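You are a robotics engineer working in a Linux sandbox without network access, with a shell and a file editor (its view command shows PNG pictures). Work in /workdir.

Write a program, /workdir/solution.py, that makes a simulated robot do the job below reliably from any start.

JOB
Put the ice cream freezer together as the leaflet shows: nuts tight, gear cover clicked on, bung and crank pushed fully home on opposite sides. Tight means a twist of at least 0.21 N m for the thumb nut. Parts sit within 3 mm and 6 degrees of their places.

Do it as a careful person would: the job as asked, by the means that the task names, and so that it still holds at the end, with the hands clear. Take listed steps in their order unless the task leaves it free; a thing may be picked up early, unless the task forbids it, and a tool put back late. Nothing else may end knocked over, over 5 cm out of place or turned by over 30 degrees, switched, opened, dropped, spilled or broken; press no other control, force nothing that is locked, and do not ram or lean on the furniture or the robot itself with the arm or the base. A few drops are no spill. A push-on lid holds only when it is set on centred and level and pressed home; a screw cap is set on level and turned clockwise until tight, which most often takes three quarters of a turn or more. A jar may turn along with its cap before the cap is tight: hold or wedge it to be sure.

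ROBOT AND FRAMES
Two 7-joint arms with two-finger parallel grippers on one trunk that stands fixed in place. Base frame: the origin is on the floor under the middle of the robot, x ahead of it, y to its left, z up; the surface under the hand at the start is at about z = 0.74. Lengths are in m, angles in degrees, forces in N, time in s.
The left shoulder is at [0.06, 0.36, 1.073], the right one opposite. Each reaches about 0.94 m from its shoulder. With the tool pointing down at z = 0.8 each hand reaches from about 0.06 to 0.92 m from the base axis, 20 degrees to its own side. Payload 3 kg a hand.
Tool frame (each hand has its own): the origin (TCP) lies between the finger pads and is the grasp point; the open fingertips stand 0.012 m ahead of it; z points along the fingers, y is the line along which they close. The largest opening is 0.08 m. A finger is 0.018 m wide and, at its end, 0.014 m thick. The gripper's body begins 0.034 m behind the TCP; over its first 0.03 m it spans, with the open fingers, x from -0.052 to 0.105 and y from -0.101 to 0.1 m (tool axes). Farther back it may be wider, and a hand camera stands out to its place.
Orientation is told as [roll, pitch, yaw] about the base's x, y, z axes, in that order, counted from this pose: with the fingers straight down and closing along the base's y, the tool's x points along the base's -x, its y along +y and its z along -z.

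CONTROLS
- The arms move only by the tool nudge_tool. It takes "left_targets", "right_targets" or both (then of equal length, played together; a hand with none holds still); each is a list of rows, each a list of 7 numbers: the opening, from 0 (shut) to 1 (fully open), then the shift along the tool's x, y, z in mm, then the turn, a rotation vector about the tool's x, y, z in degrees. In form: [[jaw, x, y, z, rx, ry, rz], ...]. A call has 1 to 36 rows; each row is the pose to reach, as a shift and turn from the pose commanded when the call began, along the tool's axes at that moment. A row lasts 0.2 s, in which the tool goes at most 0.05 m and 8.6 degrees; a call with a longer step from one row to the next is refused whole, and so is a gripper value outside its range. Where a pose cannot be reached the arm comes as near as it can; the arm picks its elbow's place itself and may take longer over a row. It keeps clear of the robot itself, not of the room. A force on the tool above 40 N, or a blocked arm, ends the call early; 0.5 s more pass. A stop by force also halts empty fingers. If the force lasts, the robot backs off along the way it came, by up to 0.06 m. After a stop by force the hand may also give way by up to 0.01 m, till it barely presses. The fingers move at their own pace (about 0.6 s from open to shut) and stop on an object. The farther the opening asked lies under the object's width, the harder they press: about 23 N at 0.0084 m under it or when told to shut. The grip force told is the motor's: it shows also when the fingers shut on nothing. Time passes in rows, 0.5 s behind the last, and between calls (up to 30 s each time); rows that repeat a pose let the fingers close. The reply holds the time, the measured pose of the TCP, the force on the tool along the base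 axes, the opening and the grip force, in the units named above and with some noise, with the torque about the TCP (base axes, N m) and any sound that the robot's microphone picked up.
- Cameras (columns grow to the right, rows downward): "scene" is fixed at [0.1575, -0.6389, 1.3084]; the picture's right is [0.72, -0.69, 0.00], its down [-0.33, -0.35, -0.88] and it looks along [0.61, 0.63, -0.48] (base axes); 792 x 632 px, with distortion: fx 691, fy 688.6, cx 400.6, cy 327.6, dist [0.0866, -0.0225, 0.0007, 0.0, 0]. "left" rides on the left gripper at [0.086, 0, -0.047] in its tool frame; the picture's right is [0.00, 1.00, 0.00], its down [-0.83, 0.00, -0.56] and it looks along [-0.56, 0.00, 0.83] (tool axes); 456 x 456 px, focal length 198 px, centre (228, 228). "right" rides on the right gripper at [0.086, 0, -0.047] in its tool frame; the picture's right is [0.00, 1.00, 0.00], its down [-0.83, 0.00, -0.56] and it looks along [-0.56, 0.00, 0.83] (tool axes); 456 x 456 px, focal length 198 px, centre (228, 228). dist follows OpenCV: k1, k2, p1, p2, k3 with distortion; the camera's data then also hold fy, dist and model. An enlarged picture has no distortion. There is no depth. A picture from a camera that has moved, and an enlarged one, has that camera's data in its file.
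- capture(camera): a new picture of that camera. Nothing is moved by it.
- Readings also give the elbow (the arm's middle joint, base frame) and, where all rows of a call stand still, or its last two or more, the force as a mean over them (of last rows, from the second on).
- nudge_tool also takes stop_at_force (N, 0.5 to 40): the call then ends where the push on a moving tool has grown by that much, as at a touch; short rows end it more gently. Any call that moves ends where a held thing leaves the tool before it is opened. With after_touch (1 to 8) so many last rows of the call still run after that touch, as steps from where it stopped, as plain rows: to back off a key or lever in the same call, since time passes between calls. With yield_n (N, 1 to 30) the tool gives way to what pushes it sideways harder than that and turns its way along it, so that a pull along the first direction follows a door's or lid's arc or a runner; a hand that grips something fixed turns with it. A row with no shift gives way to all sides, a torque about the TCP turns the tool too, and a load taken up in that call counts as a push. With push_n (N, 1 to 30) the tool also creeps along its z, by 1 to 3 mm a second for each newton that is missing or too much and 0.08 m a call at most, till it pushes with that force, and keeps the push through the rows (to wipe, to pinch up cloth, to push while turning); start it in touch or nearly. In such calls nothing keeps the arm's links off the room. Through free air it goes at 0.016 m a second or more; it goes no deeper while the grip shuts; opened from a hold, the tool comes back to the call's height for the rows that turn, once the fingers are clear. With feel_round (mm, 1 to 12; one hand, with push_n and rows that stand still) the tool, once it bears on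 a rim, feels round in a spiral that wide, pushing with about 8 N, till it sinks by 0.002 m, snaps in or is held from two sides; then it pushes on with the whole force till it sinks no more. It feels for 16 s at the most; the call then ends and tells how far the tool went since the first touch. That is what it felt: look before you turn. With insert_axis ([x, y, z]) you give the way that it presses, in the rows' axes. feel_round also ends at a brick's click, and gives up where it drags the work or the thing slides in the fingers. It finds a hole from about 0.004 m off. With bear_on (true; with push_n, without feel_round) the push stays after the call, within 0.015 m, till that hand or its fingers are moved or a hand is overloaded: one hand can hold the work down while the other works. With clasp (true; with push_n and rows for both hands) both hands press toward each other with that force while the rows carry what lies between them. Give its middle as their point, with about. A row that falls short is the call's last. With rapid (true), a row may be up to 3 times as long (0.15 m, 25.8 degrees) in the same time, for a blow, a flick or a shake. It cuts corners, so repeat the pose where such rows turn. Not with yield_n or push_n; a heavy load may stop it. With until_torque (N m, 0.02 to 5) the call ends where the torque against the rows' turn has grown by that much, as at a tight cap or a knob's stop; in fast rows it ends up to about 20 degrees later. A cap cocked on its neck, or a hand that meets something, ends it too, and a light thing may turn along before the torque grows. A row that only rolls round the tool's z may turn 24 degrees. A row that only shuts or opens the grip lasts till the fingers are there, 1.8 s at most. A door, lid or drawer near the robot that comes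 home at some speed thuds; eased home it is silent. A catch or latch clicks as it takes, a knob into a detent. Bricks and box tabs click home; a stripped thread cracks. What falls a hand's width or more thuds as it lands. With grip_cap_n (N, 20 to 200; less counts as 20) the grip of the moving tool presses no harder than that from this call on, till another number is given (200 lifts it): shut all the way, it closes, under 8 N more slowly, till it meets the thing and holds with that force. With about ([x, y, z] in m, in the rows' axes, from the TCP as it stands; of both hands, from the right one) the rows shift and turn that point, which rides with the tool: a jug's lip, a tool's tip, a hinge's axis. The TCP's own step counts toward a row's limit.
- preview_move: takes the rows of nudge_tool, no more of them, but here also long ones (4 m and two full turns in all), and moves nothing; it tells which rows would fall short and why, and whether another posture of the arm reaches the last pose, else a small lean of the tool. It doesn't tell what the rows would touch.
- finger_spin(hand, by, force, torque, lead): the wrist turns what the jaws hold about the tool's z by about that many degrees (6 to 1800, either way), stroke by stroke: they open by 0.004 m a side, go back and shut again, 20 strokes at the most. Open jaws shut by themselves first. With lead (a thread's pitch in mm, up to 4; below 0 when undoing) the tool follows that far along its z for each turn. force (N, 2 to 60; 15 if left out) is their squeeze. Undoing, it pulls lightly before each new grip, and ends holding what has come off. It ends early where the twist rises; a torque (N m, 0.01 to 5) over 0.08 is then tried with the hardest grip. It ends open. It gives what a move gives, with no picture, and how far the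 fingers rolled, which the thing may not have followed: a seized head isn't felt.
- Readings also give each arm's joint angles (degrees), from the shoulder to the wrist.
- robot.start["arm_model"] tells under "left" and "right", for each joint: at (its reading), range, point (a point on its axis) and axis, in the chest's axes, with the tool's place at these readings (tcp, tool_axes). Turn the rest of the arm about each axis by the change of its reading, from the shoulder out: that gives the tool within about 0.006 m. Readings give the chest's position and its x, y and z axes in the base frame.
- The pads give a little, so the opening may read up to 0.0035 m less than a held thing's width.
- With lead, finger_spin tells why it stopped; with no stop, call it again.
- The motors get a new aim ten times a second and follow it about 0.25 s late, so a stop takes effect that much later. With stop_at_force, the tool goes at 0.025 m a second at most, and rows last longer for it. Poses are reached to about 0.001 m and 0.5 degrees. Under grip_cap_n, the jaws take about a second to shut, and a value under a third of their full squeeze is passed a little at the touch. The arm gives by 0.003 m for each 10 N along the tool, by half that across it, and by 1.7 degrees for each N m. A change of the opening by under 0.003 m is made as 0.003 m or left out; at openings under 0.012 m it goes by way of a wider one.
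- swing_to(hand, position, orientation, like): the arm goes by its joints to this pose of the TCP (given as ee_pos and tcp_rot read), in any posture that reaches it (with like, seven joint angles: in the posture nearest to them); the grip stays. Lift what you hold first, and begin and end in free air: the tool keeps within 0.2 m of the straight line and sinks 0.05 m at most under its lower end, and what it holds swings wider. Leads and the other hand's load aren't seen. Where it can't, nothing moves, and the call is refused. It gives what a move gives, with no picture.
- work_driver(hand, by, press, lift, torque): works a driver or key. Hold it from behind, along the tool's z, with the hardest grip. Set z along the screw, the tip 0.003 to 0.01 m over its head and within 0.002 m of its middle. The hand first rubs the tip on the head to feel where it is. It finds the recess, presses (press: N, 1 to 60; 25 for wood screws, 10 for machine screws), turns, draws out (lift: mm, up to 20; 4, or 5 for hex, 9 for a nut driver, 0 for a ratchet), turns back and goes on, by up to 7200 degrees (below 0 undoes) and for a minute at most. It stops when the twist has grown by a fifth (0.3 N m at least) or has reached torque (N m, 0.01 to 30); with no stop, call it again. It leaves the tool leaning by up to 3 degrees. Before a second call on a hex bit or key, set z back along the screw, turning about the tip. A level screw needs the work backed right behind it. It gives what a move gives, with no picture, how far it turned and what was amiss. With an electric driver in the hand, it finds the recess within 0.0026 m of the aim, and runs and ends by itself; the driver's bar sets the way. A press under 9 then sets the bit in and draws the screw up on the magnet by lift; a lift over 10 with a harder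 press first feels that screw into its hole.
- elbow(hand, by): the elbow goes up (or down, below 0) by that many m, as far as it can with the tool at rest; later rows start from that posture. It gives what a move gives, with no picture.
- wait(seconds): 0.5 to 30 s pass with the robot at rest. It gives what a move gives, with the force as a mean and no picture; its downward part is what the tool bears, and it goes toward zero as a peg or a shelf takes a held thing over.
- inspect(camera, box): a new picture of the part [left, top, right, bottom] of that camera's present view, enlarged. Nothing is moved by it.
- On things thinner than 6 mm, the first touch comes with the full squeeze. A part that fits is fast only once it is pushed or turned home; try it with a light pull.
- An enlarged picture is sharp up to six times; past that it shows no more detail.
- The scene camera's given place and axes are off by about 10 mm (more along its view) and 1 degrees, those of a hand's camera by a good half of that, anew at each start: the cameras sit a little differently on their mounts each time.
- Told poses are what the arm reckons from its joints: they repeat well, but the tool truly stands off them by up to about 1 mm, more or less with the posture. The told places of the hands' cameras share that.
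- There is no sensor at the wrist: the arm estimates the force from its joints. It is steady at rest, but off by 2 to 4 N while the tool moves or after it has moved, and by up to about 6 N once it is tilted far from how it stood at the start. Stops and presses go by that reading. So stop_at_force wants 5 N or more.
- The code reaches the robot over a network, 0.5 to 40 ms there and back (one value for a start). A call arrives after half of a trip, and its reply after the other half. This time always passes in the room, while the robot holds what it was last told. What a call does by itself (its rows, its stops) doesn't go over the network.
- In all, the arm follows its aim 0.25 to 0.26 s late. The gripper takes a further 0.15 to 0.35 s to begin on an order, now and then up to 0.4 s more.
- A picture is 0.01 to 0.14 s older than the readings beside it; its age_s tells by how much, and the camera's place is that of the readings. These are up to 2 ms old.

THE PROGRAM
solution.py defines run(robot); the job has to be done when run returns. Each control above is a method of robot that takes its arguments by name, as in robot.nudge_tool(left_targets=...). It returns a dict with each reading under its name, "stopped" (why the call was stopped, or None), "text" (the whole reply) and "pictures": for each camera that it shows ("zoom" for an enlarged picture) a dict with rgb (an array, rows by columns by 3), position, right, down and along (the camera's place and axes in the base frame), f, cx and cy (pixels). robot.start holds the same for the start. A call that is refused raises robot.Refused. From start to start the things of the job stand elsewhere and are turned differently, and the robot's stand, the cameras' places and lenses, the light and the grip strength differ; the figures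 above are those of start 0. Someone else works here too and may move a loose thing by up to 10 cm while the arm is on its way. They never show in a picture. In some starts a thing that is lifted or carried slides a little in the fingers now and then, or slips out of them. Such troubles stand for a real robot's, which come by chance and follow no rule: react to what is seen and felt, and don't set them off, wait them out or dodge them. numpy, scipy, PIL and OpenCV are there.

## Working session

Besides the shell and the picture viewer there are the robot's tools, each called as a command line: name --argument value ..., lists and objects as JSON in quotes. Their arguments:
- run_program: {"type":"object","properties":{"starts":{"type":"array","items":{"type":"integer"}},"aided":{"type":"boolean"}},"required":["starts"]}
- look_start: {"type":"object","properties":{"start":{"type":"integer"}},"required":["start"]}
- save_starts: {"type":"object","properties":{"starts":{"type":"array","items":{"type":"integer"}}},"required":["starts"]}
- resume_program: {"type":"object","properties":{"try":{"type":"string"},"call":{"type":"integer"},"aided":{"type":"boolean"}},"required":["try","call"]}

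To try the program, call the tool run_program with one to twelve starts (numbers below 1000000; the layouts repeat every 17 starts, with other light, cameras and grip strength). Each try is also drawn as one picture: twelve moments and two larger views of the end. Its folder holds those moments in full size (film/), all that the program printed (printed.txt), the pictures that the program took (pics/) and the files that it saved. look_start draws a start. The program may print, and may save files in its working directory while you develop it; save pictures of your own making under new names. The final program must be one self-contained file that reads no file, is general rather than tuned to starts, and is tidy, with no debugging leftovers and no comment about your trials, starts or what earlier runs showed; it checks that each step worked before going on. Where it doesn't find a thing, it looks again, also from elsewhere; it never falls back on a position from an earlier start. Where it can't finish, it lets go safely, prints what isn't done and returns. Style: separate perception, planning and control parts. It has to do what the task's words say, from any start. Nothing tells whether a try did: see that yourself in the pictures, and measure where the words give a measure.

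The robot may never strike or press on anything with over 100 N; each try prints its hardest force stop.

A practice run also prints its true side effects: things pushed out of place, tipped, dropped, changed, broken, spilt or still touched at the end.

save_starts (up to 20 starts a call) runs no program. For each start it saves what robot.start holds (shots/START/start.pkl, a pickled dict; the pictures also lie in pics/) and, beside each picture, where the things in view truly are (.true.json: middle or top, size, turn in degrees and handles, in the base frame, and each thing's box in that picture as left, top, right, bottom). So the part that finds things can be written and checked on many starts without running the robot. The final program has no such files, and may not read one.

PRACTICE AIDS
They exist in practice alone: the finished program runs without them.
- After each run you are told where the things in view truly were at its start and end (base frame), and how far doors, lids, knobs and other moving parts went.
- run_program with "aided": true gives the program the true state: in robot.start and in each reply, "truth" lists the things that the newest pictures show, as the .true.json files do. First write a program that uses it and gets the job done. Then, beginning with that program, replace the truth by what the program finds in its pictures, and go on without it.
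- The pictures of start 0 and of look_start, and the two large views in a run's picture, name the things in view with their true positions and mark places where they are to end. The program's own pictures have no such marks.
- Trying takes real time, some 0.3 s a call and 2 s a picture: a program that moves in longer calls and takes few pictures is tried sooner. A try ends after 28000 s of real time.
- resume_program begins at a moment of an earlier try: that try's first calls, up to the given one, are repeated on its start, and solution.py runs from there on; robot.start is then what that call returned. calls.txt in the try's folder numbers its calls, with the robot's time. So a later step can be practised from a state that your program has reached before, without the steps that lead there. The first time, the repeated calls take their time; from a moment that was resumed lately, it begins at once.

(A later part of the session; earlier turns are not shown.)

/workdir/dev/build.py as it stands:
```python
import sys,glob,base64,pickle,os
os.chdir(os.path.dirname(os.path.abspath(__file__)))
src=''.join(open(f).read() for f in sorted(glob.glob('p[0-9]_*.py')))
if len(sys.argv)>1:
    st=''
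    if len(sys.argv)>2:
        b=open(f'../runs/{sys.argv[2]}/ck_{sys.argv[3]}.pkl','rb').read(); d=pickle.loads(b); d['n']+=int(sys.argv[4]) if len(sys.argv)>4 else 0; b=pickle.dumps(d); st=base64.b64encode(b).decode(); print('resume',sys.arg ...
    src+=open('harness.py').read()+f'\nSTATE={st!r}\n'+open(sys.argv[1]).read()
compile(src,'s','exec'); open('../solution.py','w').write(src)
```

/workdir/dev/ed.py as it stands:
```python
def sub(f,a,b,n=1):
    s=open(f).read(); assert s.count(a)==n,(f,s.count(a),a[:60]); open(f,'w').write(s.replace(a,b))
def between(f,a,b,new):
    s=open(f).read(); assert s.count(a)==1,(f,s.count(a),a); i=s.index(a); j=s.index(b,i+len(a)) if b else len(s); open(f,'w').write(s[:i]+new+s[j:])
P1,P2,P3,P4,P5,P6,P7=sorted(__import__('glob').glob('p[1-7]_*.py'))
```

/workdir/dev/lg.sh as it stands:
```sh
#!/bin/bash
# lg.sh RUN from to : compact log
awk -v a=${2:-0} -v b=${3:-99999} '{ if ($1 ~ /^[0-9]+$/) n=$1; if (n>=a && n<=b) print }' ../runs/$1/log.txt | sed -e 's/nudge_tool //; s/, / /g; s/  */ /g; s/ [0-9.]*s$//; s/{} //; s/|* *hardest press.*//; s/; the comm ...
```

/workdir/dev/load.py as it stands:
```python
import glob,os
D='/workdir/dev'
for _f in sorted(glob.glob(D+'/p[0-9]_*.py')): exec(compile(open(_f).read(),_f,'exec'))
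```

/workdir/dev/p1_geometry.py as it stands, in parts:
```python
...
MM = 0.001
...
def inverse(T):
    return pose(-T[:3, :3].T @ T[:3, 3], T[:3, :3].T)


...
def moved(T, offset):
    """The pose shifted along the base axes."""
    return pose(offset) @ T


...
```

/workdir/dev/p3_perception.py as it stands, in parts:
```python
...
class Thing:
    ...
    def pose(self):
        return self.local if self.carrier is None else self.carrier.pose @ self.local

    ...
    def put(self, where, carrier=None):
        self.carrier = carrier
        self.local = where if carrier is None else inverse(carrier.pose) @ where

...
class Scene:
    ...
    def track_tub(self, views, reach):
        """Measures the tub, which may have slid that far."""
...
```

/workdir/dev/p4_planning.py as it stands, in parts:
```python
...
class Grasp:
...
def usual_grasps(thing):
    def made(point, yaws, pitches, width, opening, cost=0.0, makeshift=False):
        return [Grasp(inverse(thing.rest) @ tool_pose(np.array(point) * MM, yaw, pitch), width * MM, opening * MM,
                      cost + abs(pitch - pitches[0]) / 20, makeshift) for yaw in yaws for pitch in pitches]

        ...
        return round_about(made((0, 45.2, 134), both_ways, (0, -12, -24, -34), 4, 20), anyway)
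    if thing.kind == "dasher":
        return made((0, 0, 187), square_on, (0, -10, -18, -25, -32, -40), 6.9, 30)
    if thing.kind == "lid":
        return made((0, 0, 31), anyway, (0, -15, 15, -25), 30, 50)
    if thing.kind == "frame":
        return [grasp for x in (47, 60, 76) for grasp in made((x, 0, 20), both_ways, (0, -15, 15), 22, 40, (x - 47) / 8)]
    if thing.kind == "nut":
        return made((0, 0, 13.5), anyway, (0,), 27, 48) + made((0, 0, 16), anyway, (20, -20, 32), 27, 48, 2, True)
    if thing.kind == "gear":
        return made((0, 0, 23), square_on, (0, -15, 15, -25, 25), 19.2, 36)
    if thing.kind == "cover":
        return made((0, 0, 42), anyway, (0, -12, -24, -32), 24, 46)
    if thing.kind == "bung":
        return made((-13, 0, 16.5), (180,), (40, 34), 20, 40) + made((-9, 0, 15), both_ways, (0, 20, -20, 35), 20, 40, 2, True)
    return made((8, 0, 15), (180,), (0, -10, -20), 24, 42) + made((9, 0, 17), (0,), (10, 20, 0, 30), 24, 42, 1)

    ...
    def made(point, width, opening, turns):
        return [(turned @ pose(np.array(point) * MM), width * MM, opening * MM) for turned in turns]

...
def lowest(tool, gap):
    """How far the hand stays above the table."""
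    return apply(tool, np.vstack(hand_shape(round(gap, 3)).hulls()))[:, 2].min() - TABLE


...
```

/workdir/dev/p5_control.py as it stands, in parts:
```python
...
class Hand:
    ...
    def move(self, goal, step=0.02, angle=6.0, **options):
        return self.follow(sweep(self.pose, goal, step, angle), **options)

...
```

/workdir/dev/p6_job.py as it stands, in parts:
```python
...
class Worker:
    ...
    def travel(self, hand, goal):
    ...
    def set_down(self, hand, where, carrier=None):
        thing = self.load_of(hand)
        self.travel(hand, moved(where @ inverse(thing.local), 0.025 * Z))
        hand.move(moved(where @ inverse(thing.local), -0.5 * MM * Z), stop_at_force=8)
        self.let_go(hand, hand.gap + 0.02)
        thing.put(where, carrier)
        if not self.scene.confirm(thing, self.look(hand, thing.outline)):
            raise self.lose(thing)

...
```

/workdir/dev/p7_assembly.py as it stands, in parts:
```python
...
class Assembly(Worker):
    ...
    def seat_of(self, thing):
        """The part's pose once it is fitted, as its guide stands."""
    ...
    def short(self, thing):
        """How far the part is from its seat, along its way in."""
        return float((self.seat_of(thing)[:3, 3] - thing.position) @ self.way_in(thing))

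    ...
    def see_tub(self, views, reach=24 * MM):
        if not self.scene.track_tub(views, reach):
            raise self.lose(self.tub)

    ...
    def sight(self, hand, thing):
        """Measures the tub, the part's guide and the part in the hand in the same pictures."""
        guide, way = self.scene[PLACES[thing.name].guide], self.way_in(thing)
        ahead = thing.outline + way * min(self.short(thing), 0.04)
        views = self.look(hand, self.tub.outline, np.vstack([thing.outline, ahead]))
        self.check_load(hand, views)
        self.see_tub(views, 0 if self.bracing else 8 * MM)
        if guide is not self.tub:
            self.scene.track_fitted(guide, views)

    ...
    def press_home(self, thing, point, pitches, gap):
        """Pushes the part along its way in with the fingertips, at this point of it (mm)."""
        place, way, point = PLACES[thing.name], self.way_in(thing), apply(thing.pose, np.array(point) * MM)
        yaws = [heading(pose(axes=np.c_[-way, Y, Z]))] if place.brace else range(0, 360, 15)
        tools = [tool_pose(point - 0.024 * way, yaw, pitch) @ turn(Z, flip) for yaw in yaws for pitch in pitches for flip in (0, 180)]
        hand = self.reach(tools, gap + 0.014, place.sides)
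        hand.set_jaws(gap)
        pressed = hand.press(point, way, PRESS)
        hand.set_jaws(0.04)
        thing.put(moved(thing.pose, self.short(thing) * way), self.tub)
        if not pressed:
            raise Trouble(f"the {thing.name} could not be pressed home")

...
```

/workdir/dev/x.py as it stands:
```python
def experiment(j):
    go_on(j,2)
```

View /tmp/a.png

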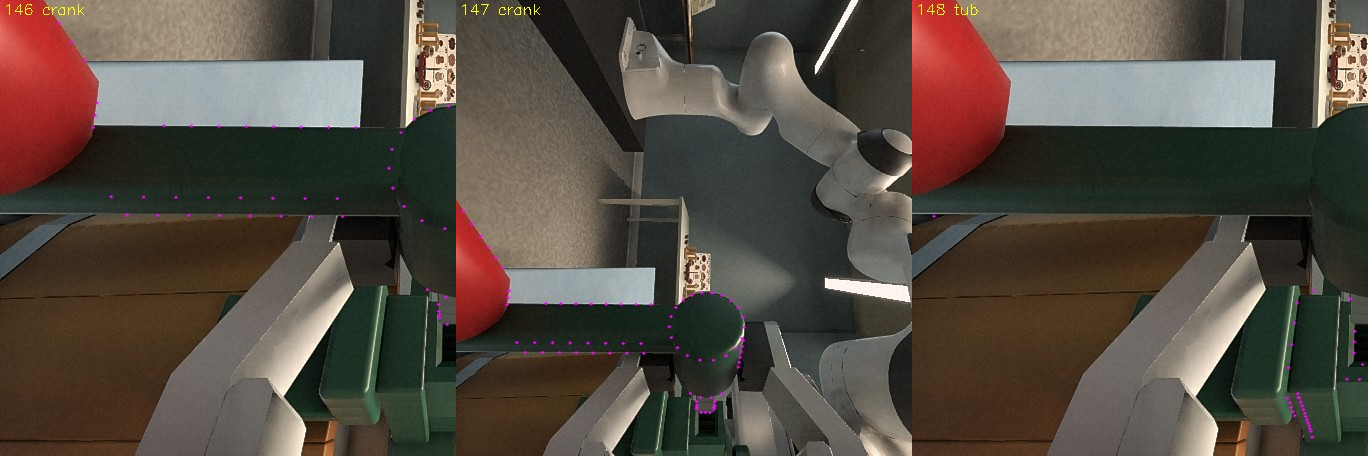

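```bash
cd /workdir/dev; python3 - <<'E'
from ed import *
sub(P7,'''        self.see_tub(views, 0 if self.bracing else 8 * MM)
''','''        if self.bracing:
            self.scene.track_tub(views, 0)
        else:
            self.see_tub(views, 8 * MM)
''')
sub(P7,'''        thing.put(moved(thing.pose, self.short(thing) * way), self.tub)
        if not pressed:''','''        thing.put(pose(self.seat_of(thing)[:3, 3], thing.pose[:3, :3]), self.tub)
        if not pressed:''')
sub(P4,'made((0, 0, 13.5), anyway, (0,), 27, 48) + made((0, 0, 16), anyway, (20, -20, 32), 27, 48, 2, True)','made((0, 0, 15), anyway, (0,), 27, 48) + made((0, 0, 17), anyway, (20, -20, 32), 27, 48, 2, True)')
sub(P6,'''        self.travel(hand, moved(where @ inverse(thing.local), 0.025 * Z))
        hand.move(moved(where @ inverse(thing.local), -0.5 * MM * Z), stop_at_force=8)
''','''        tool = where @ inverse(thing.local)
        self.travel(hand, moved(tool, 0.025 * Z))
        hand.move(moved(tool, max(2 * MM - lowest(tool, hand.gap), -0.5 * MM) * Z), stop_at_force=8)
''')
E
printf 'def experiment(j):\n    j.build()\n' > x.py; python3 build.py; export OMP_NUM_THREADS=1; (timeout 280 python3 mock.py 0 3 9 > /tmp/m1.txt 2>&1 &  timeout 280 python3 mock.py 12 15 7 > /tmp/m2.txt 2>&1; wait); tail -n 12 /tmp/m1.txt /tmp/m2.txt | cut -c1-220; cat ../runs/042_start66/log.txt | grep TROUBLE | cut -c1-150
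```

```text
==> /tmp/m1.txt <==
layout 0/0: ok calls 302 rows 1701 pics 103 45s
    first/r (down 650,-160) second/l (down 590,220) tub/l bung/l tub/l can/l dasher/l lid/l frame/r first/r second/l gear/l cover/r crank/r
layout 3/0: ok calls 316 rows 1735 pics 106 46s
    bung/l (down 570,216) first/l (down 630,-140) second/l (down 610,-100) tub/l bung/l tub/l can/l dasher/l lid/l frame/r first/r second/r gear/l cover/r crank/r
layout 9/0: ok calls 318 rows 1823 pics 106 50s
    first/l (down 610,220) can/l (down 750,440) second/l (down 610,-120) tub/l bung/l tub/l can/l dasher/l lid/l frame/r first/l second/r gear/l cover/r crank/r

==> /tmp/m2.txt <==
layout 12/0: ok calls 312 rows 1711 pics 106 48s
    first/l (down 590,-100) second/l (down 590,220) bung/l (down 631,256) tub/l bung/l tub/l can/l dasher/l lid/l frame/r first/r second/l gear/l cover/r crank/r
layout 15/0: ok calls 300 rows 1686 pics 103 42s
    first/l (down 610,-120) second/l (down 630,240) tub/l bung/l tub/l can/l dasher/l lid/l frame/r first/r second/l gear/l cover/r crank/r
layout 7/0: ok calls 299 rows 1671 pics 103 40s
    first/l (down 610,-120) second/l (down 750,399) tub/l bung/l tub/l can/l dasher/l lid/l frame/r first/r second/l gear/l cover/r crank/r
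## [50] TROUBLE the left hand was stopped: stopped in row 1 (left hand): the force on the tool passed its limit at 40 N (the readings are from after t
## [338] TROUBLE the second nut is not where it should be ['fit', 'insert', 'pick_up', 'grip', 'lose']
## [358] TROUBLE the second nut is not where it should be ['fit', 'insert', 'pick_up', 'grip', 'lose']
## [378] TROUBLE the second nut is not where it should be ['fit', 'insert', 'pick_up', 'grip', 'lose']
## [398] TROUBLE the second nut is not where it should be ['fit', 'insert', 'pick_up', 'grip', 'lose']
## [417] TROUBLE the second nut is not where it should be ['fit', 'insert', 'pick_up', 'grip', 'lose']
## [436] TROUBLE the second nut is not where it should be ['fit', 'insert', 'pick_up', 'grip', 'lose']
## [455] TROUBLE the second nut is not where it should be ['fit', 'insert', 'pick_up', 'grip', 'lose']
## [475] TROUBLE the second nut is not where it should be ['fit', 'insert', 'pick_up', 'grip', 'lose']
```

```bash
cd /workdir/dev; mkdir -p old/v44; cp p[0-9]_*.py old/v44/; python3 build.py x.py
```

```text
(no output)
```

run_program --starts '[69,70,71,72,73,74,75,76,77,78,79,80]'

```text
start 69: the program ran to its end; ended at 927 s after 491 calls; force stops 0; side effects: none; picture: runs/044_start69/film.png
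truly, at the start (base frame, m): wooden freezer tub middle [0.806, 0.104, 0.839], turned -84.0 degrees; cream can middle [0.8, 0.302, 0.81], turned -78.0 degrees; dasher middle [0.79, 0.429, 0.841], turned -96.0 degrees; can lid middle [0.666, 0.331, 0.754], turned -91.0 degrees; gear frame middle [0.747, -0.123, 0.755], turned -82.0 degrees; drive gear middle [0.587, 0.436, 0.751], turned -82.0 degrees; freezer crank middle [0.684, -0.297, 0.752], turned -68.0 degrees; wooden bung middle [0.592, 0.221, 0.75], turned -92.0 degrees; gear cover middle [0.838, -0.323, 0.761], turned -13.0 degrees; thumb nut middle [0.595, 0.16, 0.747], turned -4.0 degrees; thumb nut middle [0.584, 0.031, 0.747], turned -2.0 degrees; dasher block middle [0.79, 0.429, 0.751], turned -96.0 degrees
truly, at the end (base frame, m): wooden freezer tub middle [0.674, 0.058, 0.839], turned -134.0 degrees; cream can middle [0.676, 0.061, 0.824], turned -92.0 degrees; can lid middle [0.676, 0.061, 0.9], turned -92.0 degrees; gear frame middle [0.652, 0.036, 0.933], turned -135.0 degrees; freezer crank middle [0.583, -0.034, 0.903], turned -134.0 degrees; wooden bung middle [0.752, 0.139, 0.845], turned -134.0 degrees; gear cover middle [0.676, 0.06, 0.956], turned -14.0 degrees; thumb nut middle [0.602, 0.133, 0.935], turned -24.0 degrees; thumb nut middle [0.75, -0.012, 0.935], turned -28.0 degrees
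ALL DONE

start 70: the program ran to its end; ended at 1039 s after 571 calls; force stops 0; side effects: none; picture: runs/044_start70/film.png
truly, at the start (base frame, m): wooden freezer tub middle [0.811, 0.087, 0.839], turned -97.0 degrees; cream can middle [0.772, 0.303, 0.81], turned -100.0 degrees; dasher middle [0.796, 0.458, 0.841], turned -129.0 degrees; can lid middle [0.61, 0.335, 0.754], turned -72.0 degrees; gear frame middle [0.759, -0.146, 0.755], turned -91.0 degrees; drive gear middle [0.659, 0.486, 0.751], turned -108.0 degrees; freezer crank middle [0.722, -0.274, 0.752], turned -95.0 degrees; wooden bung middle [0.637, 0.233, 0.75], turned -115.0 degrees; gear cover middle [0.852, -0.31, 0.761], turned -12.0 degrees; thumb nut middle [0.563, 0.184, 0.747], turned -26.0 degrees; thumb nut middle [0.643, 0.032, 0.747], turned 0.0 degrees
truly, at the end (base frame, m): wooden freezer tub middle [0.672, 0.061, 0.839], turned -131.0 degrees; cream can middle [0.674, 0.064, 0.824], turned -96.0 degrees; can lid middle [0.673, 0.064, 0.9], turned -69.0 degrees; gear frame middle [0.651, 0.039, 0.933], turned -131.0 degrees; drive gear middle [0.674, 0.064, 0.939], turned -131.0 degrees; freezer crank middle [0.587, -0.035, 0.903], turned -131.0 degrees; gear cover middle [0.673, 0.065, 0.956], turned -8.0 degrees; thumb nut middle [0.595, 0.131, 0.935], turned -36.0 degrees; thumb nut middle [0.752, -0.005, 0.935], turned 9.0 degrees
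ALL DONE

start 71: the program ran to its end; ended at 949 s after 518 calls; force stops 0; side effects: none; picture: runs/044_start71/film.png
truly, at the start (base frame, m): wooden freezer tub middle [0.774, 0.088, 0.839], turned -111.0 degrees; cream can middle [0.799, 0.3, 0.81], turned -89.0 degrees; dasher middle [0.789, 0.439, 0.841], turned -63.0 degrees; can lid middle [0.629, 0.34, 0.754], turned -104.0 degrees; gear frame middle [0.775, -0.149, 0.755], turned -90.0 degrees; drive gear middle [0.621, 0.471, 0.751], turned -99.0 degrees; freezer crank middle [0.654, -0.267, 0.752], turned -114.0 degrees; wooden bung middle [0.596, 0.151, 0.75], turned -85.0 degrees; gear cover middle [0.867, -0.292, 0.761], turned -9.0 degrees; thumb nut middle [0.554, 0.076, 0.747], turned 2.0 degrees; thumb nut middle [0.56, -0.007, 0.747], turned -6.0 degrees
truly, at the end (base frame, m): wooden freezer tub middle [0.681, 0.059, 0.839], turned -136.0 degrees; cream can middle [0.684, 0.06, 0.824], turned -105.0 degrees; dasher middle [0.684, 0.06, 0.855], turned -136.0 degrees; can lid middle [0.684, 0.06, 0.9], turned -105.0 degrees; gear frame middle [0.659, 0.037, 0.933], turned -136.0 degrees; drive gear middle [0.684, 0.061, 0.939], turned -136.0 degrees; freezer crank middle [0.589, -0.031, 0.903], turned -136.0 degrees; wooden bung middle [0.762, 0.136, 0.845], turned -136.0 degrees; gear cover middle [0.684, 0.061, 0.956], turned -10.0 degrees; thumb nut middle [0.611, 0.136, 0.935], turned -29.0 degrees; thumb nut middle [0.755, -0.014, 0.935], turned -4.0 degrees
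ALL DONE

start 72: the program ran to its end; ended at 966 s after 511 calls; force stops 0; side effects: none; picture: runs/044_start72/film.png
truly, at the start (base frame, m): wooden freezer tub middle [0.771, 0.109, 0.839], turned -82.0 degrees; cream can middle [0.822, 0.306, 0.81], turned -95.0 degrees; dasher middle [0.837, 0.444, 0.841], turned -95.0 degrees; can lid middle [0.671, 0.331, 0.754], turned -94.0 degrees; gear frame middle [0.807, -0.126, 0.755], turned -92.0 degrees; drive gear middle [0.701, 0.479, 0.751], turned -73.0 degrees; freezer crank middle [0.719, -0.28, 0.752], turned -100.0 degrees; wooden bung middle [0.598, 0.237, 0.75], turned -123.0 degrees; gear cover middle [0.921, -0.296, 0.761], turned -22.0 degrees; thumb nut middle [0.579, 0.151, 0.747], turned 18.0 degrees; thumb nut middle [0.567, 0.065, 0.747], turned 16.0 degrees
truly, at the end (base frame, m): wooden freezer tub middle [0.678, 0.061, 0.839], turned -134.0 degrees; cream can middle [0.681, 0.062, 0.824], turned -109.0 degrees; can lid middle [0.681, 0.062, 0.9], turned -95.0 degrees; gear frame middle [0.657, 0.038, 0.933], turned -134.0 degrees; freezer crank middle [0.589, -0.032, 0.903], turned -134.0 degrees; wooden bung middle [0.756, 0.141, 0.845], turned -134.0 degrees; gear cover middle [0.681, 0.063, 0.956], turned -20.0 degrees; thumb nut middle [0.605, 0.135, 0.935], turned 0.0 degrees; thumb nut middle [0.755, -0.01, 0.935], turned 30.0 degrees
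27 ['bung'] the first nut is not where it should be
ALL DONE

start 73: the program ran to its end; ended at 1254 s after 671 calls; force stops 0; side effects: ic crank on the floor; picture: runs/044_start73/film.png
truly, at the start (base frame, m): wooden freezer tub middle [0.802, 0.079, 0.839], turned -81.0 degrees; cream can middle [0.832, 0.298, 0.81], turned -65.0 degrees; dasher middle [0.884, 0.461, 0.841], turned -87.0 degrees; can lid middle [0.668, 0.359, 0.754], turned -102.0 degrees; gear frame middle [0.775, -0.149, 0.755], turned -90.0 degrees; drive gear middle [0.7, 0.482, 0.751], turned -89.0 degrees; freezer crank middle [0.663, -0.269, 0.752], turned -65.0 degrees; wooden bung middle [0.689, 0.26, 0.75], turned -119.0 degrees; gear cover middle [0.843, -0.307, 0.761], turned 7.0 degrees; thumb nut middle [0.568, 0.171, 0.747], turned -16.0 degrees; thumb nut middle [0.589, -0.025, 0.747], turned -21.0 degrees
truly, at the end (base frame, m): wooden freezer tub middle [0.667, 0.05, 0.839], turned -134.0 degrees; cream can middle [0.67, 0.052, 0.824], turned -64.0 degrees; can lid middle [0.67, 0.052, 0.9], turned -94.0 degrees; gear frame middle [0.646, 0.028, 0.933], turned -134.0 degrees; freezer crank middle [0.279, 0.43, 0.012], turned 110.0 degrees; wooden bung middle [0.746, 0.131, 0.845], turned -134.0 degrees; gear cover middle [0.67, 0.052, 0.956], turned 8.0 degrees; thumb nut middle [0.595, 0.125, 0.935], turned -29.0 degrees; thumb nut middle [0.744, -0.02, 0.935], turned -13.0 degrees
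489 ['crank'] the load slipped out of the right hand
492 ['crank'] the crank is not where it should be
515 ['crank'] the crank was not found
540 ['crank'] the crank was not found
565 ['crank'] the crank was not found
590 ['crank'] the crank was not found
614 ['crank'] the crank was not found
641 ['crank'] the crank was not found
668 ['crank'] the crank was not found
STOP 668 Trouble('the crank was not found') ['build:2190', 'persist:2065', 'g:2626', 'fit:2195', 'find_lost:2240', 'search:1930']

start 74: the program ran to its end; ended at 993 s after 539 calls; force stops 0; side effects: none; picture: runs/044_start74/film.png
truly, at the start (base frame, m): wooden freezer tub middle [0.765, 0.087, 0.839], turned -103.0 degrees; cream can middle [0.816, 0.3, 0.81], turned -71.0 degrees; dasher middle [0.91, 0.447, 0.841], turned -118.0 degrees; can lid middle [0.681, 0.3, 0.754], turned -86.0 degrees; gear frame middle [0.775, -0.149, 0.755], turned -90.0 degrees; drive gear middle [0.62, 0.436, 0.751], turned -95.0 degrees; freezer crank middle [0.608, -0.152, 0.752], turned -93.0 degrees; wooden bung middle [0.598, 0.29, 0.75], turned -99.0 degrees; gear cover middle [0.846, -0.301, 0.761], turned -4.0 degrees; thumb nut middle [0.566, 0.124, 0.747], turned -12.0 degrees; thumb nut middle [0.593, 0.008, 0.747], turned -19.0 degrees
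truly, at the end (base frame, m): wooden freezer tub middle [0.677, 0.058, 0.839], turned -137.0 degrees; cream can middle [0.679, 0.06, 0.824], turned -72.0 degrees; can lid middle [0.68, 0.06, 0.9], turned -87.0 degrees; gear frame middle [0.654, 0.036, 0.933], turned -137.0 degrees; freezer crank middle [0.582, -0.031, 0.903], turned -137.0 degrees; wooden bung middle [0.759, 0.134, 0.845], turned -137.0 degrees; gear cover middle [0.679, 0.059, 0.956], turned -3.0 degrees; thumb nut middle [0.608, 0.136, 0.935], turned -24.0 degrees; thumb nut middle [0.75, -0.016, 0.935], turned -48.0 degrees
ALL DONE

start 75: the program ran to its end; ended at 1148 s after 598 calls; force stops 0; side effects: none; picture: runs/044_start75/film.png
truly, at the start (base frame, m): wooden freezer tub middle [0.772, 0.095, 0.839], turned -85.0 degrees; cream can middle [0.821, 0.287, 0.81], turned -95.0 degrees; dasher middle [0.909, 0.438, 0.841], turned -80.0 degrees; can lid middle [0.691, 0.303, 0.754], turned -83.0 degrees; gear frame middle [0.825, -0.127, 0.755], turned -93.0 degrees; drive gear middle [0.671, 0.443, 0.751], turned -125.0 degrees; freezer crank middle [0.631, -0.285, 0.752], turned -94.0 degrees; wooden bung middle [0.594, 0.246, 0.75], turned -81.0 degrees; gear cover middle [0.788, -0.313, 0.761], turned -25.0 degrees; thumb nut middle [0.557, 0.179, 0.747], turned -6.0 degrees; thumb nut middle [0.576, -0.015, 0.747], turned 32.0 degrees
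truly, at the end (base frame, m): wooden freezer tub middle [0.676, 0.058, 0.839], turned -136.0 degrees; cream can middle [0.678, 0.06, 0.824], turned -95.0 degrees; dasher middle [0.678, 0.059, 0.855], turned -136.0 degrees; can lid middle [0.678, 0.06, 0.9], turned -83.0 degrees; gear frame middle [0.654, 0.036, 0.933], turned -136.0 degrees; drive gear middle [0.677, 0.058, 0.939], turned -137.0 degrees; freezer crank middle [0.584, -0.033, 0.903], turned -136.0 degrees; wooden bung middle [0.756, 0.137, 0.845], turned -136.0 degrees; gear cover middle [0.678, 0.06, 0.956], turned -26.0 degrees; thumb nut middle [0.605, 0.135, 0.935], turned -17.0 degrees; thumb nut middle [0.751, -0.014, 0.935], turned 36.0 degrees
334 ['second nut'] the load slipped out of the left hand
335 ['second nut'] the second nut is not where it should be
ALL DONE

start 76: the program ran to its end; ended at 1080 s after 566 calls; force stops 0; side effects: none; picture: runs/044_start76/film.png
truly, at the start (base frame, m): wooden freezer tub middle [0.751, 0.118, 0.839], turned -88.0 degrees; cream can middle [0.815, 0.307, 0.81], turned -95.0 degrees; dasher middle [0.755, 0.465, 0.841], turned -71.0 degrees; can lid middle [0.612, 0.324, 0.754], turned -88.0 degrees; gear frame middle [0.763, -0.119, 0.755], turned -95.0 degrees; drive gear middle [0.615, 0.467, 0.751], turned -78.0 degrees; freezer crank middle [0.672, -0.289, 0.752], turned -108.0 degrees; wooden bung middle [0.586, 0.189, 0.75], turned -67.0 degrees; gear cover middle [0.842, -0.271, 0.761], turned 15.0 degrees; thumb nut middle [0.567, 0.135, 0.747], turned 17.0 degrees; thumb nut middle [0.555, 0.08, 0.747], turned 3.0 degrees; dasher block middle [0.755, 0.465, 0.751], turned -71.0 degrees
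truly, at the end (base frame, m): wooden freezer tub middle [0.675, 0.056, 0.839], turned -136.0 degrees; cream can middle [0.678, 0.057, 0.824], turned -95.0 degrees; dasher middle [0.678, 0.058, 0.855], turned -45.0 degrees; can lid middle [0.677, 0.058, 0.9], turned -89.0 degrees; gear frame middle [0.652, 0.034, 0.933], turned -135.0 degrees; freezer crank middle [0.582, -0.035, 0.903], turned -135.0 degrees; wooden bung middle [0.756, 0.134, 0.845], turned -136.0 degrees; gear cover middle [0.677, 0.058, 0.956], turned 14.0 degrees; thumb nut middle [0.604, 0.132, 0.935], turned -49.0 degrees; thumb nut middle [0.75, -0.017, 0.935], turned 69.0 degrees
32 ['bung'] the load slipped out of the right hand
33 ['bung'] the first nut is not where it should be
503 ['crank'] the crank is not where it should be
ALL DONE

start 77: the program ran to its end; ended at 1441 s after 773 calls; force stops 0; side effects: none; picture: runs/044_start77/film.png
truly, at the start (base frame, m): wooden freezer tub middle [0.805, 0.082, 0.839], turned -97.0 degrees; cream can middle [0.951, 0.278, 0.81], turned -92.0 degrees; dasher middle [0.778, 0.322, 0.841], turned -83.0 degrees; can lid middle [0.649, 0.325, 0.754], turned -96.0 degrees; gear frame middle [0.775, -0.149, 0.755], turned -90.0 degrees; drive gear middle [0.57, 0.434, 0.751], turned -92.0 degrees; freezer crank middle [0.709, -0.24, 0.752], turned -63.0 degrees; wooden bung middle [0.561, 0.25, 0.75], turned -100.0 degrees; gear cover middle [0.839, -0.3, 0.761], turned 3.0 degrees; thumb nut middle [0.558, 0.128, 0.747], turned -11.0 degrees; thumb nut middle [0.614, 0.124, 0.747], turned 11.0 degrees
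truly, at the end (base frame, m): wooden freezer tub middle [0.675, 0.057, 0.839], turned -135.0 degrees; cream can middle [0.678, 0.059, 0.824], turned -170.0 degrees; dasher middle [0.678, 0.059, 0.855], turned -135.0 degrees; can lid middle [0.678, 0.059, 0.9], turned -97.0 degrees; gear frame middle [0.653, 0.034, 0.933], turned -135.0 degrees; drive gear middle [0.678, 0.059, 0.939], turned -45.0 degrees; freezer crank middle [0.584, -0.036, 0.903], turned -134.0 degrees; wooden bung middle [0.753, 0.137, 0.845], turned -135.0 degrees; gear cover middle [0.677, 0.058, 0.956], turned 139.0 degrees; thumb nut middle [0.602, 0.132, 0.935], turned -1.0 degrees; thumb nut middle [0.751, -0.014, 0.935], turned 2.0 degrees
160 ['can'] the load slipped out of the left hand
161 ['can'] the can is not where it should be
565 ['cover'] the load slipped out of the right hand
567 ['cover'] the cover is not where it should be
621 ['cover'] the load slipped out of the right hand
623 ['cover'] the cover is not where it should be
680 ['crank'] the load slipped out of the right hand
683 ['crank'] the crank is not where it should be
710 ['crank'] the crank is not where it should be
ALL DONE

start 78: the program ran to its end; ended at 1056 s after 591 calls; force stops 0; side effects: none; picture: runs/044_start78/film.png
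truly, at the start (base frame, m): wooden freezer tub middle [0.794, 0.096, 0.839], turned -75.0 degrees; cream can middle [0.801, 0.306, 0.81], turned -92.0 degrees; dasher middle [0.784, 0.479, 0.841], turned -116.0 degrees; can lid middle [0.678, 0.329, 0.754], turned -98.0 degrees; gear frame middle [0.749, -0.135, 0.755], turned -89.0 degrees; drive gear middle [0.567, 0.42, 0.751], turned -93.0 degrees; freezer crank middle [0.713, -0.326, 0.752], turned -122.0 degrees; wooden bung middle [0.614, 0.133, 0.75], turned -72.0 degrees; gear cover middle [0.882, -0.268, 0.761], turned -8.0 degrees; thumb nut middle [0.579, 0.184, 0.747], turned -2.0 degrees; thumb nut middle [0.575, 0.062, 0.747], turned -24.0 degrees
truly, at the end (base frame, m): wooden freezer tub middle [0.676, 0.062, 0.839], turned -133.0 degrees; cream can middle [0.679, 0.064, 0.824], turned -90.0 degrees; can lid middle [0.678, 0.064, 0.9], turned -97.0 degrees; gear frame middle [0.655, 0.039, 0.933], turned -133.0 degrees; freezer crank middle [0.588, -0.033, 0.903], turned -133.0 degrees; gear cover middle [0.678, 0.064, 0.956], turned -5.0 degrees; thumb nut middle [0.602, 0.135, 0.935], turned -7.0 degrees; thumb nut middle [0.754, -0.007, 0.935], turned -37.0 degrees
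ALL DONE

start 79: the program ran to its end; ended at 1047 s after 563 calls; force stops 0; side effects: none; picture: runs/044_start79/film.png
truly, at the start (base frame, m): wooden freezer tub middle [0.752, 0.082, 0.839], turned -84.0 degrees; cream can middle [0.775, 0.306, 0.81], turned -105.0 degrees; dasher middle [0.791, 0.455, 0.841], turned -116.0 degrees; can lid middle [0.631, 0.356, 0.754], turned -95.0 degrees; gear frame middle [0.767, -0.137, 0.755], turned -87.0 degrees; drive gear middle [0.631, 0.467, 0.751], turned -81.0 degrees; freezer crank middle [0.694, -0.236, 0.752], turned -113.0 degrees; wooden bung middle [0.559, 0.254, 0.75], turned -93.0 degrees; gear cover middle [0.854, -0.298, 0.761], turned 25.0 degrees; thumb nut middle [0.681, 0.245, 0.747], turned 2.0 degrees; thumb nut middle [0.577, 0.106, 0.747], turned -31.0 degrees
truly, at the end (base frame, m): wooden freezer tub middle [0.679, 0.061, 0.839], turned -133.0 degrees; cream can middle [0.681, 0.064, 0.824], turned -103.0 degrees; dasher middle [0.681, 0.064, 0.855], turned -133.0 degrees; can lid middle [0.681, 0.064, 0.9], turned -96.0 degrees; gear frame middle [0.657, 0.038, 0.933], turned -133.0 degrees; drive gear middle [0.681, 0.064, 0.939], turned -43.0 degrees; freezer crank middle [0.59, -0.034, 0.903], turned -133.0 degrees; wooden bung middle [0.756, 0.143, 0.845], turned -133.0 degrees; gear cover middle [0.68, 0.063, 0.956], turned 27.0 degrees; thumb nut middle [0.605, 0.134, 0.935], turned -83.0 degrees; thumb nut middle [0.756, -0.008, 0.935], turned -96.0 degrees
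ALL DONE

start 80: the program ran to its end; ended at 938 s after 514 calls; force stops 0; side effects: none; picture: runs/044_start80/film.png
truly, at the start (base frame, m): wooden freezer tub middle [0.788, 0.062, 0.839], turned -85.0 degrees; cream can middle [0.792, 0.278, 0.81], turned -82.0 degrees; dasher middle [0.877, 0.457, 0.841], turned -81.0 degrees; can lid middle [0.656, 0.347, 0.754], turned -91.0 degrees; gear frame middle [0.775, -0.149, 0.755], turned -90.0 degrees; drive gear middle [0.766, 0.49, 0.751], turned -78.0 degrees; freezer crank middle [0.672, -0.167, 0.752], turned -103.0 degrees; wooden bung middle [0.643, 0.228, 0.75], turned -100.0 degrees; gear cover middle [0.823, -0.313, 0.761], turned -12.0 degrees; thumb nut middle [0.62, 0.128, 0.747], turned -3.0 degrees; thumb nut middle [0.59, 0.077, 0.747], turned 32.0 degrees
truly, at the end (base frame, m): wooden freezer tub middle [0.674, 0.059, 0.839], turned -136.0 degrees; cream can middle [0.675, 0.061, 0.824], turned -83.0 degrees; can lid middle [0.675, 0.061, 0.9], turned -92.0 degrees; gear frame middle [0.652, 0.038, 0.933], turned -136.0 degrees; freezer crank middle [0.581, -0.03, 0.903], turned -136.0 degrees; gear cover middle [0.676, 0.062, 0.956], turned -13.0 degrees; thumb nut middle [0.604, 0.136, 0.935], turned -31.0 degrees; thumb nut middle [0.748, -0.014, 0.935], turned 11.0 degrees
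ALL DONE
```

```bash
cd /workdir/dev; ./lg.sh 044_start73 474 495 260; echo; grep -n "dasher" ../runs/044_start76/log.txt | cut -c1-170; grep -h "^## .*\(release\|DONE\) dasher" ../runs/04[24]_start*/log.txt | cut -c1-110
```

```text
475 left 3 [0.4 -9.7 -0.1 48.7 -0.0 -0.2 -0.0] {'stop_at_force': 10} -> [0.7038 0.0887 0.9356] [0.0 12.1 45.8] F [0.9 1.0 -0.8] J [15 37 6] gap 0.0294 0 t 878.9
476 left 5 [0.4 8.3 0.0 1.5 0.0 -0.2 -0.1] {'stop_at_force': 6} -> [0.7006 0.0859 0.9362] [-0.1 12.0 46.0] F [3.2 2.6 -0.6] J [16 37 6] gap 0.0297 0 t 880.7 stopped in row 5 (left hand): FORCE
# agree tub [0.95 0.71] [668.7 51.9 740.9] rot [ 0.2 0.1 -133.9] v146
## [477] grip crank right [ 621.8 -265.9 755. ] rot [180. 0. -64.9]
478 elbow right 0 {'hand': 'right' 'by': 0.2} -> [0.4209 -0.4996 1.1203] [-0.1 5.0 25.1] F [-0.3 1.2 1.2] J [-6 -29 -12] gap 0.0598 0 t 881.9 right hand out of reach approached as far as the arm can: row 1
479 right 6 [0.5 -116.0 48.1 102.2 2.4 -1.9 -34.0] -> [0.4964 -0.4108 1.0075] [-0.3 3.1 59.3] F [0.6 0.7 0.0] J [6 -14 -11] gap 0.042 0 t 883.9
480 right 9 [0.5 -198.2 -32.9 172.2 1.2 -3.0 -55.8] {'stop_at_force': 15} -> [0.622 -0.2664 0.8255] [0.1 -0.2 114.9] F [-0.1 1.3 -0.2] J [9 26 0] gap 0.042 0 t 895.0
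# agree crank [0.93 0.88] [ 617.3 -258.1 752. ] rot [ 90. 0. -65.2] v147
482 right 2 [0.5 -1.4 0.7 35.5 0.1 0.2 0.1] -> [0.6208 -0.2655 0.7904] [0.1 -0.2 114.9] F [0.4 0.9 0.8] J [9 31 0] gap 0.042 0 t 896.1
483 right 2 [0.5 -0.1 -0.0 27.4 0.1 0.2 0.1] {'stop_at_force': 10} -> [0.6207 -0.2649 0.7628] [0.0 0.3 114.9] F [0.7 0.0 0.7] J [10 35 0] gap 0.042 0 t 897.7
484 right 1 [0.5 0.4 0.2 7.8 -0.0 -0.3 0.1] {'stop_at_force': 10} -> [0.6205 -0.2656 0.7549] [0.2 -0.2 114.9] F [-0.9 -1.0 0.7] J [9 36 1] gap 0.042 0 t 898.5
485 right 2 [0.0 0.0 0.0 0.0 0.0 0.0 0.0] -> [0.6203 -0.2655 0.7548] [0.2 -0.2 114.9] F [-0.5 -0.3 -0.1] J [9 36 1] gap 0.0231 31 t 900.3
486 right 3 [0.0 -0.0 0.0 -10.0 0.0 0.0 0.0] -> [0.6207 -0.266 0.7645] [0.2 -0.3 114.9] F [-0.5 0.3 -0.3] J [9 34 1] gap 0.0231 31 t 901.5
487 right 3 [0.0 -0.1 0.1 -20.0 0.0 0.0 0.0] -> [0.6206 -0.2655 0.7848] [0.3 -0.3 114.9] F [0.1 1.0 -1.1] J [8 32 1] gap 0.0231 31 t 902.6
# agree crank [0.88 0.93] right [-7.9 1. 2.6] rot [-89.7 0.7 -0.4] v148
489 right 15 [0.0 -205.4 -18.3 -152.7 -77.7 -53.9 54.5] -> [0.5797 -0.1507 0.8762] [53.1 0.2 73.2] F [-1.8 1.6 0.5] J [11 46 2] gap 0.0 24 t 905.0 stopped in row 10 (right hand): the held thing left the tool
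## [489] TROUBLE the load slipped out of the right hand ['fit' 'insert' 'travel' 'follow' 'play']
## [489] checkpoint recover_489
490 wait right 0 {'seconds': 1} -> [0.5796 -0.1505 0.876] [53.2 0.1 73.2] F [-1.5 1.0 -0.3] J [11 46 2] gap 0.0 24 t 906.5 heard: thud thud
491 left 2 [0.5 0.0 0.0 0.0 0.0 0.0 0.0] -> [0.7006 0.0858 0.9361] [-0.1 12.0 45.9] F [1.9 1.3 -1.6] J [16 37 6] gap 0.0416 0 t 907.8
492 left 3 [0.5 13.3 -0.1 -62.5 0.0 0.0 0.0] -> [0.7005 0.0858 0.9995] [-0.1 12.0 45.9] F [0.3 0.8 -0.4] J [16 33 6] gap 0.0416 0 t 909.0
## [492] TROUBLE the crank is not where it should be ['_run_module_as_main' '_run_code' 'recover' 'lose']
493 right 2 [0.2 0.0 0.0 0.0 0.0 0.0 0.0] -> [0.5796 -0.1504 0.876] [53.2 0.1 73.2] F [-1.5 0.9 0.1] J [11 46 2] gap 0.0119 0 t 910.3
494 right 5 [0.2 0.2 99.3 -74.3 0.0 0.0 0.0] -> [0.5795 -0.1509 1.001] [53.0 0.1 73.2] F [-2.4 2.2 -0.8] J [10 36 3] gap 0.0119 0 t 911.9
## [494] checkpoint crank_494
495 left 18 [0.5 -75.0 489.7 -139.7 -10.6 -6.0 70.2] -> [0.4193 0.4999 1.1198] [-0.2 5.1 -25.2] F [0.7 0.5 -2.6] J [-4 -29 -14] gap 0.0416 0 t 916.1

176:## [159] checkpoint dasher_159
177:## [159] grip dasher left [753.  465.2 927. ] rot [180.  -0. 108.]
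179:#  agree dasher [0.69 0.3 ]  block [ 0.3 -0.8  4. ] rot [ 0.  -0.  -2.5] v41
186:#  agree dasher [0.94 0.  ]  left [ -0.   -0.1 181.6] rot [-179.8   -0.    90. ] v42
189:#  agree dasher [0.95 0.12]  left [  0.3   0.1 181.6] rot [-179.6   -0.    89.9] v43
195:## [175] release dasher [-0.9  0.7 -0.2] rot [  0.   -0.  179.9]
202:#  agree dasher [0.96 0.  ]  tub [-0.6  0.8 18. ] rot [   0.    -0.  -179.9] v51
203:## [182] DONE dasher [-0.6  0.8 18. ] rot [   0.    -0.  -179.9] short 0.0 clicks 0
223:#  agree dasher [0.82 0.16]  tub [ 0.1  0.6 18. ] rot [  0.   -0.  179.6] v59
503:#  agree dasher [0.87 0.  ]  tub [-0.8  0.7 18. ] rot [ -0.   -0.  179.7] v125
## [180] release dasher [-0.8  1.3  0. ] rot [  -0.4   -0.3 -179.9]
## [186] DONE dasher [-0.5  1.7 18.6] rot [  -0.4   -0.3 -179.2] short 0.6 clicks 0
## [164] release dasher [ 1.1 -0.1 -0.2] rot [   0.1    0.1 -179.7]
## [170] DONE dasher [ 0.8 -0.6 18. ] rot [   0.1    0.1 -179.7] short 0.0 clicks 0
## [163] release dasher [ 0.2 -0.2 -0.3] rot [  0.2   0.  180. ]
## [169] DONE dasher [ 0.7 -1.  17.4] rot [  0.2   0.  179.9] short -0.6 clicks 0
## [185] release dasher [ 0.2  0.6 -0.1] rot [ -0.1   0.3 180. ]
## [191] DONE dasher [ 0.7  1.1 18.6] rot [ -0.1   0.3 179.8] short 0.6 clicks 0
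## [197] release dasher [ 0.2 -0.1 -0.4] rot [   0.1    0.  -180. ]
## [203] DONE dasher [ 0.   0.4 16.4] rot [  0.1   0.  179.7] short -1.6 clicks 0
## [163] release dasher [-0.2 -0.3 -0.6] rot [   0.1    0.  -179.9]
## [169] DONE dasher [-0.3 -0.1 16.8] rot [   0.1    0.  -180. ] short -1.2 clicks 0
## [186] release dasher [-0.  -0.1 -0.3] rot [ -0.    0.1 179.9]
## [192] DONE dasher [ 0.1  0.7 17. ] rot [ -0.    0.1 179.7] short -1.0 clicks 0
## [165] release dasher [-0.5  1.1 -0.4] rot [  -0.1   -0.  -179.8]
## [171] DONE dasher [-0.5  1.9 17.9] rot [  -0.1   -0.  -179.9] short -0.1 clicks 0
## [161] release dasher [-0.6  0.5  0.1] rot [  -0.    -0.1 -179.7]
## [167] DONE dasher [-1.1  0.8 17.4] rot [ -0.   -0.1 172.9] short -0.6 clicks 0
## [185] release dasher [ 0.9  0.  -0.5] rot [  0.   -0.  179.8]
## [191] DONE dasher [ 1.1  1.  17.9] rot [  0.   -0.  179.9] short -0.1 clicks 0
## [190] release dasher [-0.  -0.8 -0.1] rot [   0.3   -0.  -179.8]
## [196] DONE dasher [ 0.3 -1.7 19. ] rot [   0.3   -0.  -179.7] short 1.0 clicks 0
## [171] release dasher [-0.5 -0.1 -0.5] rot [  0.3   0.1 179.9]
## [177] DONE dasher [-0.2 -0.7 16.9] rot [  0.3   0.1 179.7] short -1.1 clicks 0
## [168] release dasher [-0.2 -0.3 -0.5] rot [  0.1   0.1 179.9]
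## [175] DONE dasher [-0.4 -0.9 17.5] rot [  0.1   0.1 179.4] short -0.5 clicks 0
## [182] release dasher [-0.1  0.9 -0.5] rot [ -0.2  -0.1 180. ]
## [189] DONE dasher [-0.3  1.8 18.7] rot [ -0.2  -0.1 180. ] short 0.7 clicks 0
## [186] release dasher [ 0.1  0.3 -0.3] rot [  -0.2    0.1 -179.7]
## [193] DONE dasher [ 0.1  1.8 18.4] rot [  -0.2    0.1 -179.8] short 0.4 clicks 0
## [182] release dasher [-0.  -1.1  0.2] rot [   0.5    0.1 -179.8]
## [189] DONE dasher [ 0.6 -0.8 17.9] rot [   0.5    0.1 -179.8] short -0.1 clicks 0
## [186] release dasher [0.5 0.5 0. ] rot [ -0.1  -0.  180. ]
## [193] DONE dasher [-0.3 -0.4 18.8] rot [ -0.1  -0.  179.8] short 0.8 clicks 0
## [150] release dasher [ 0.1  0.2 -1.2] rot [  0.    0.1 179.9]
## [156] DONE dasher [ 0.3  0.7 18. ] rot [  0.    0.1 180. ] short -0.0 clicks 0
## [175] release dasher [-0.9  0.7 -0.2] rot [  0.   -0.  179.9]
## [182] DONE dasher [-0.6  0.8 18. ] rot [   0.    -0.  -179.9] short 0.0 clicks 0
## [215] release dasher [ 0.2  0.7 -0.5] rot [  -0.    -0.1 -179.9]
## [222] DONE dasher [-1.   1.  17.9] rot [ -0.   -0.1 179.9] short -0.1 clicks 0
## [202] release dasher [0.5 0.7 0. ] rot [ -0.    0.1 179.9]
## [209] DONE dasher [ 0.   0.5 17.1] rot [ -0.    0.1 179.7] short -0.9 clicks 0
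## [169] release dasher [-0.2  0.2 -0.2] rot [   0.1   -0.  -179.9]
## [175] DONE dasher [-1.1  0.  17.5] rot [   0.1   -0.  -180. ] short -0.5 clicks 0
## [183] release dasher [ 0.1  0.  -0.4] rot [  -0.     0.1 -179.8]
## [190] DONE dasher [ 1.3  0.3 17.5] rot [  -0.     0.1 -179.8] short -0.5 clicks 0
```

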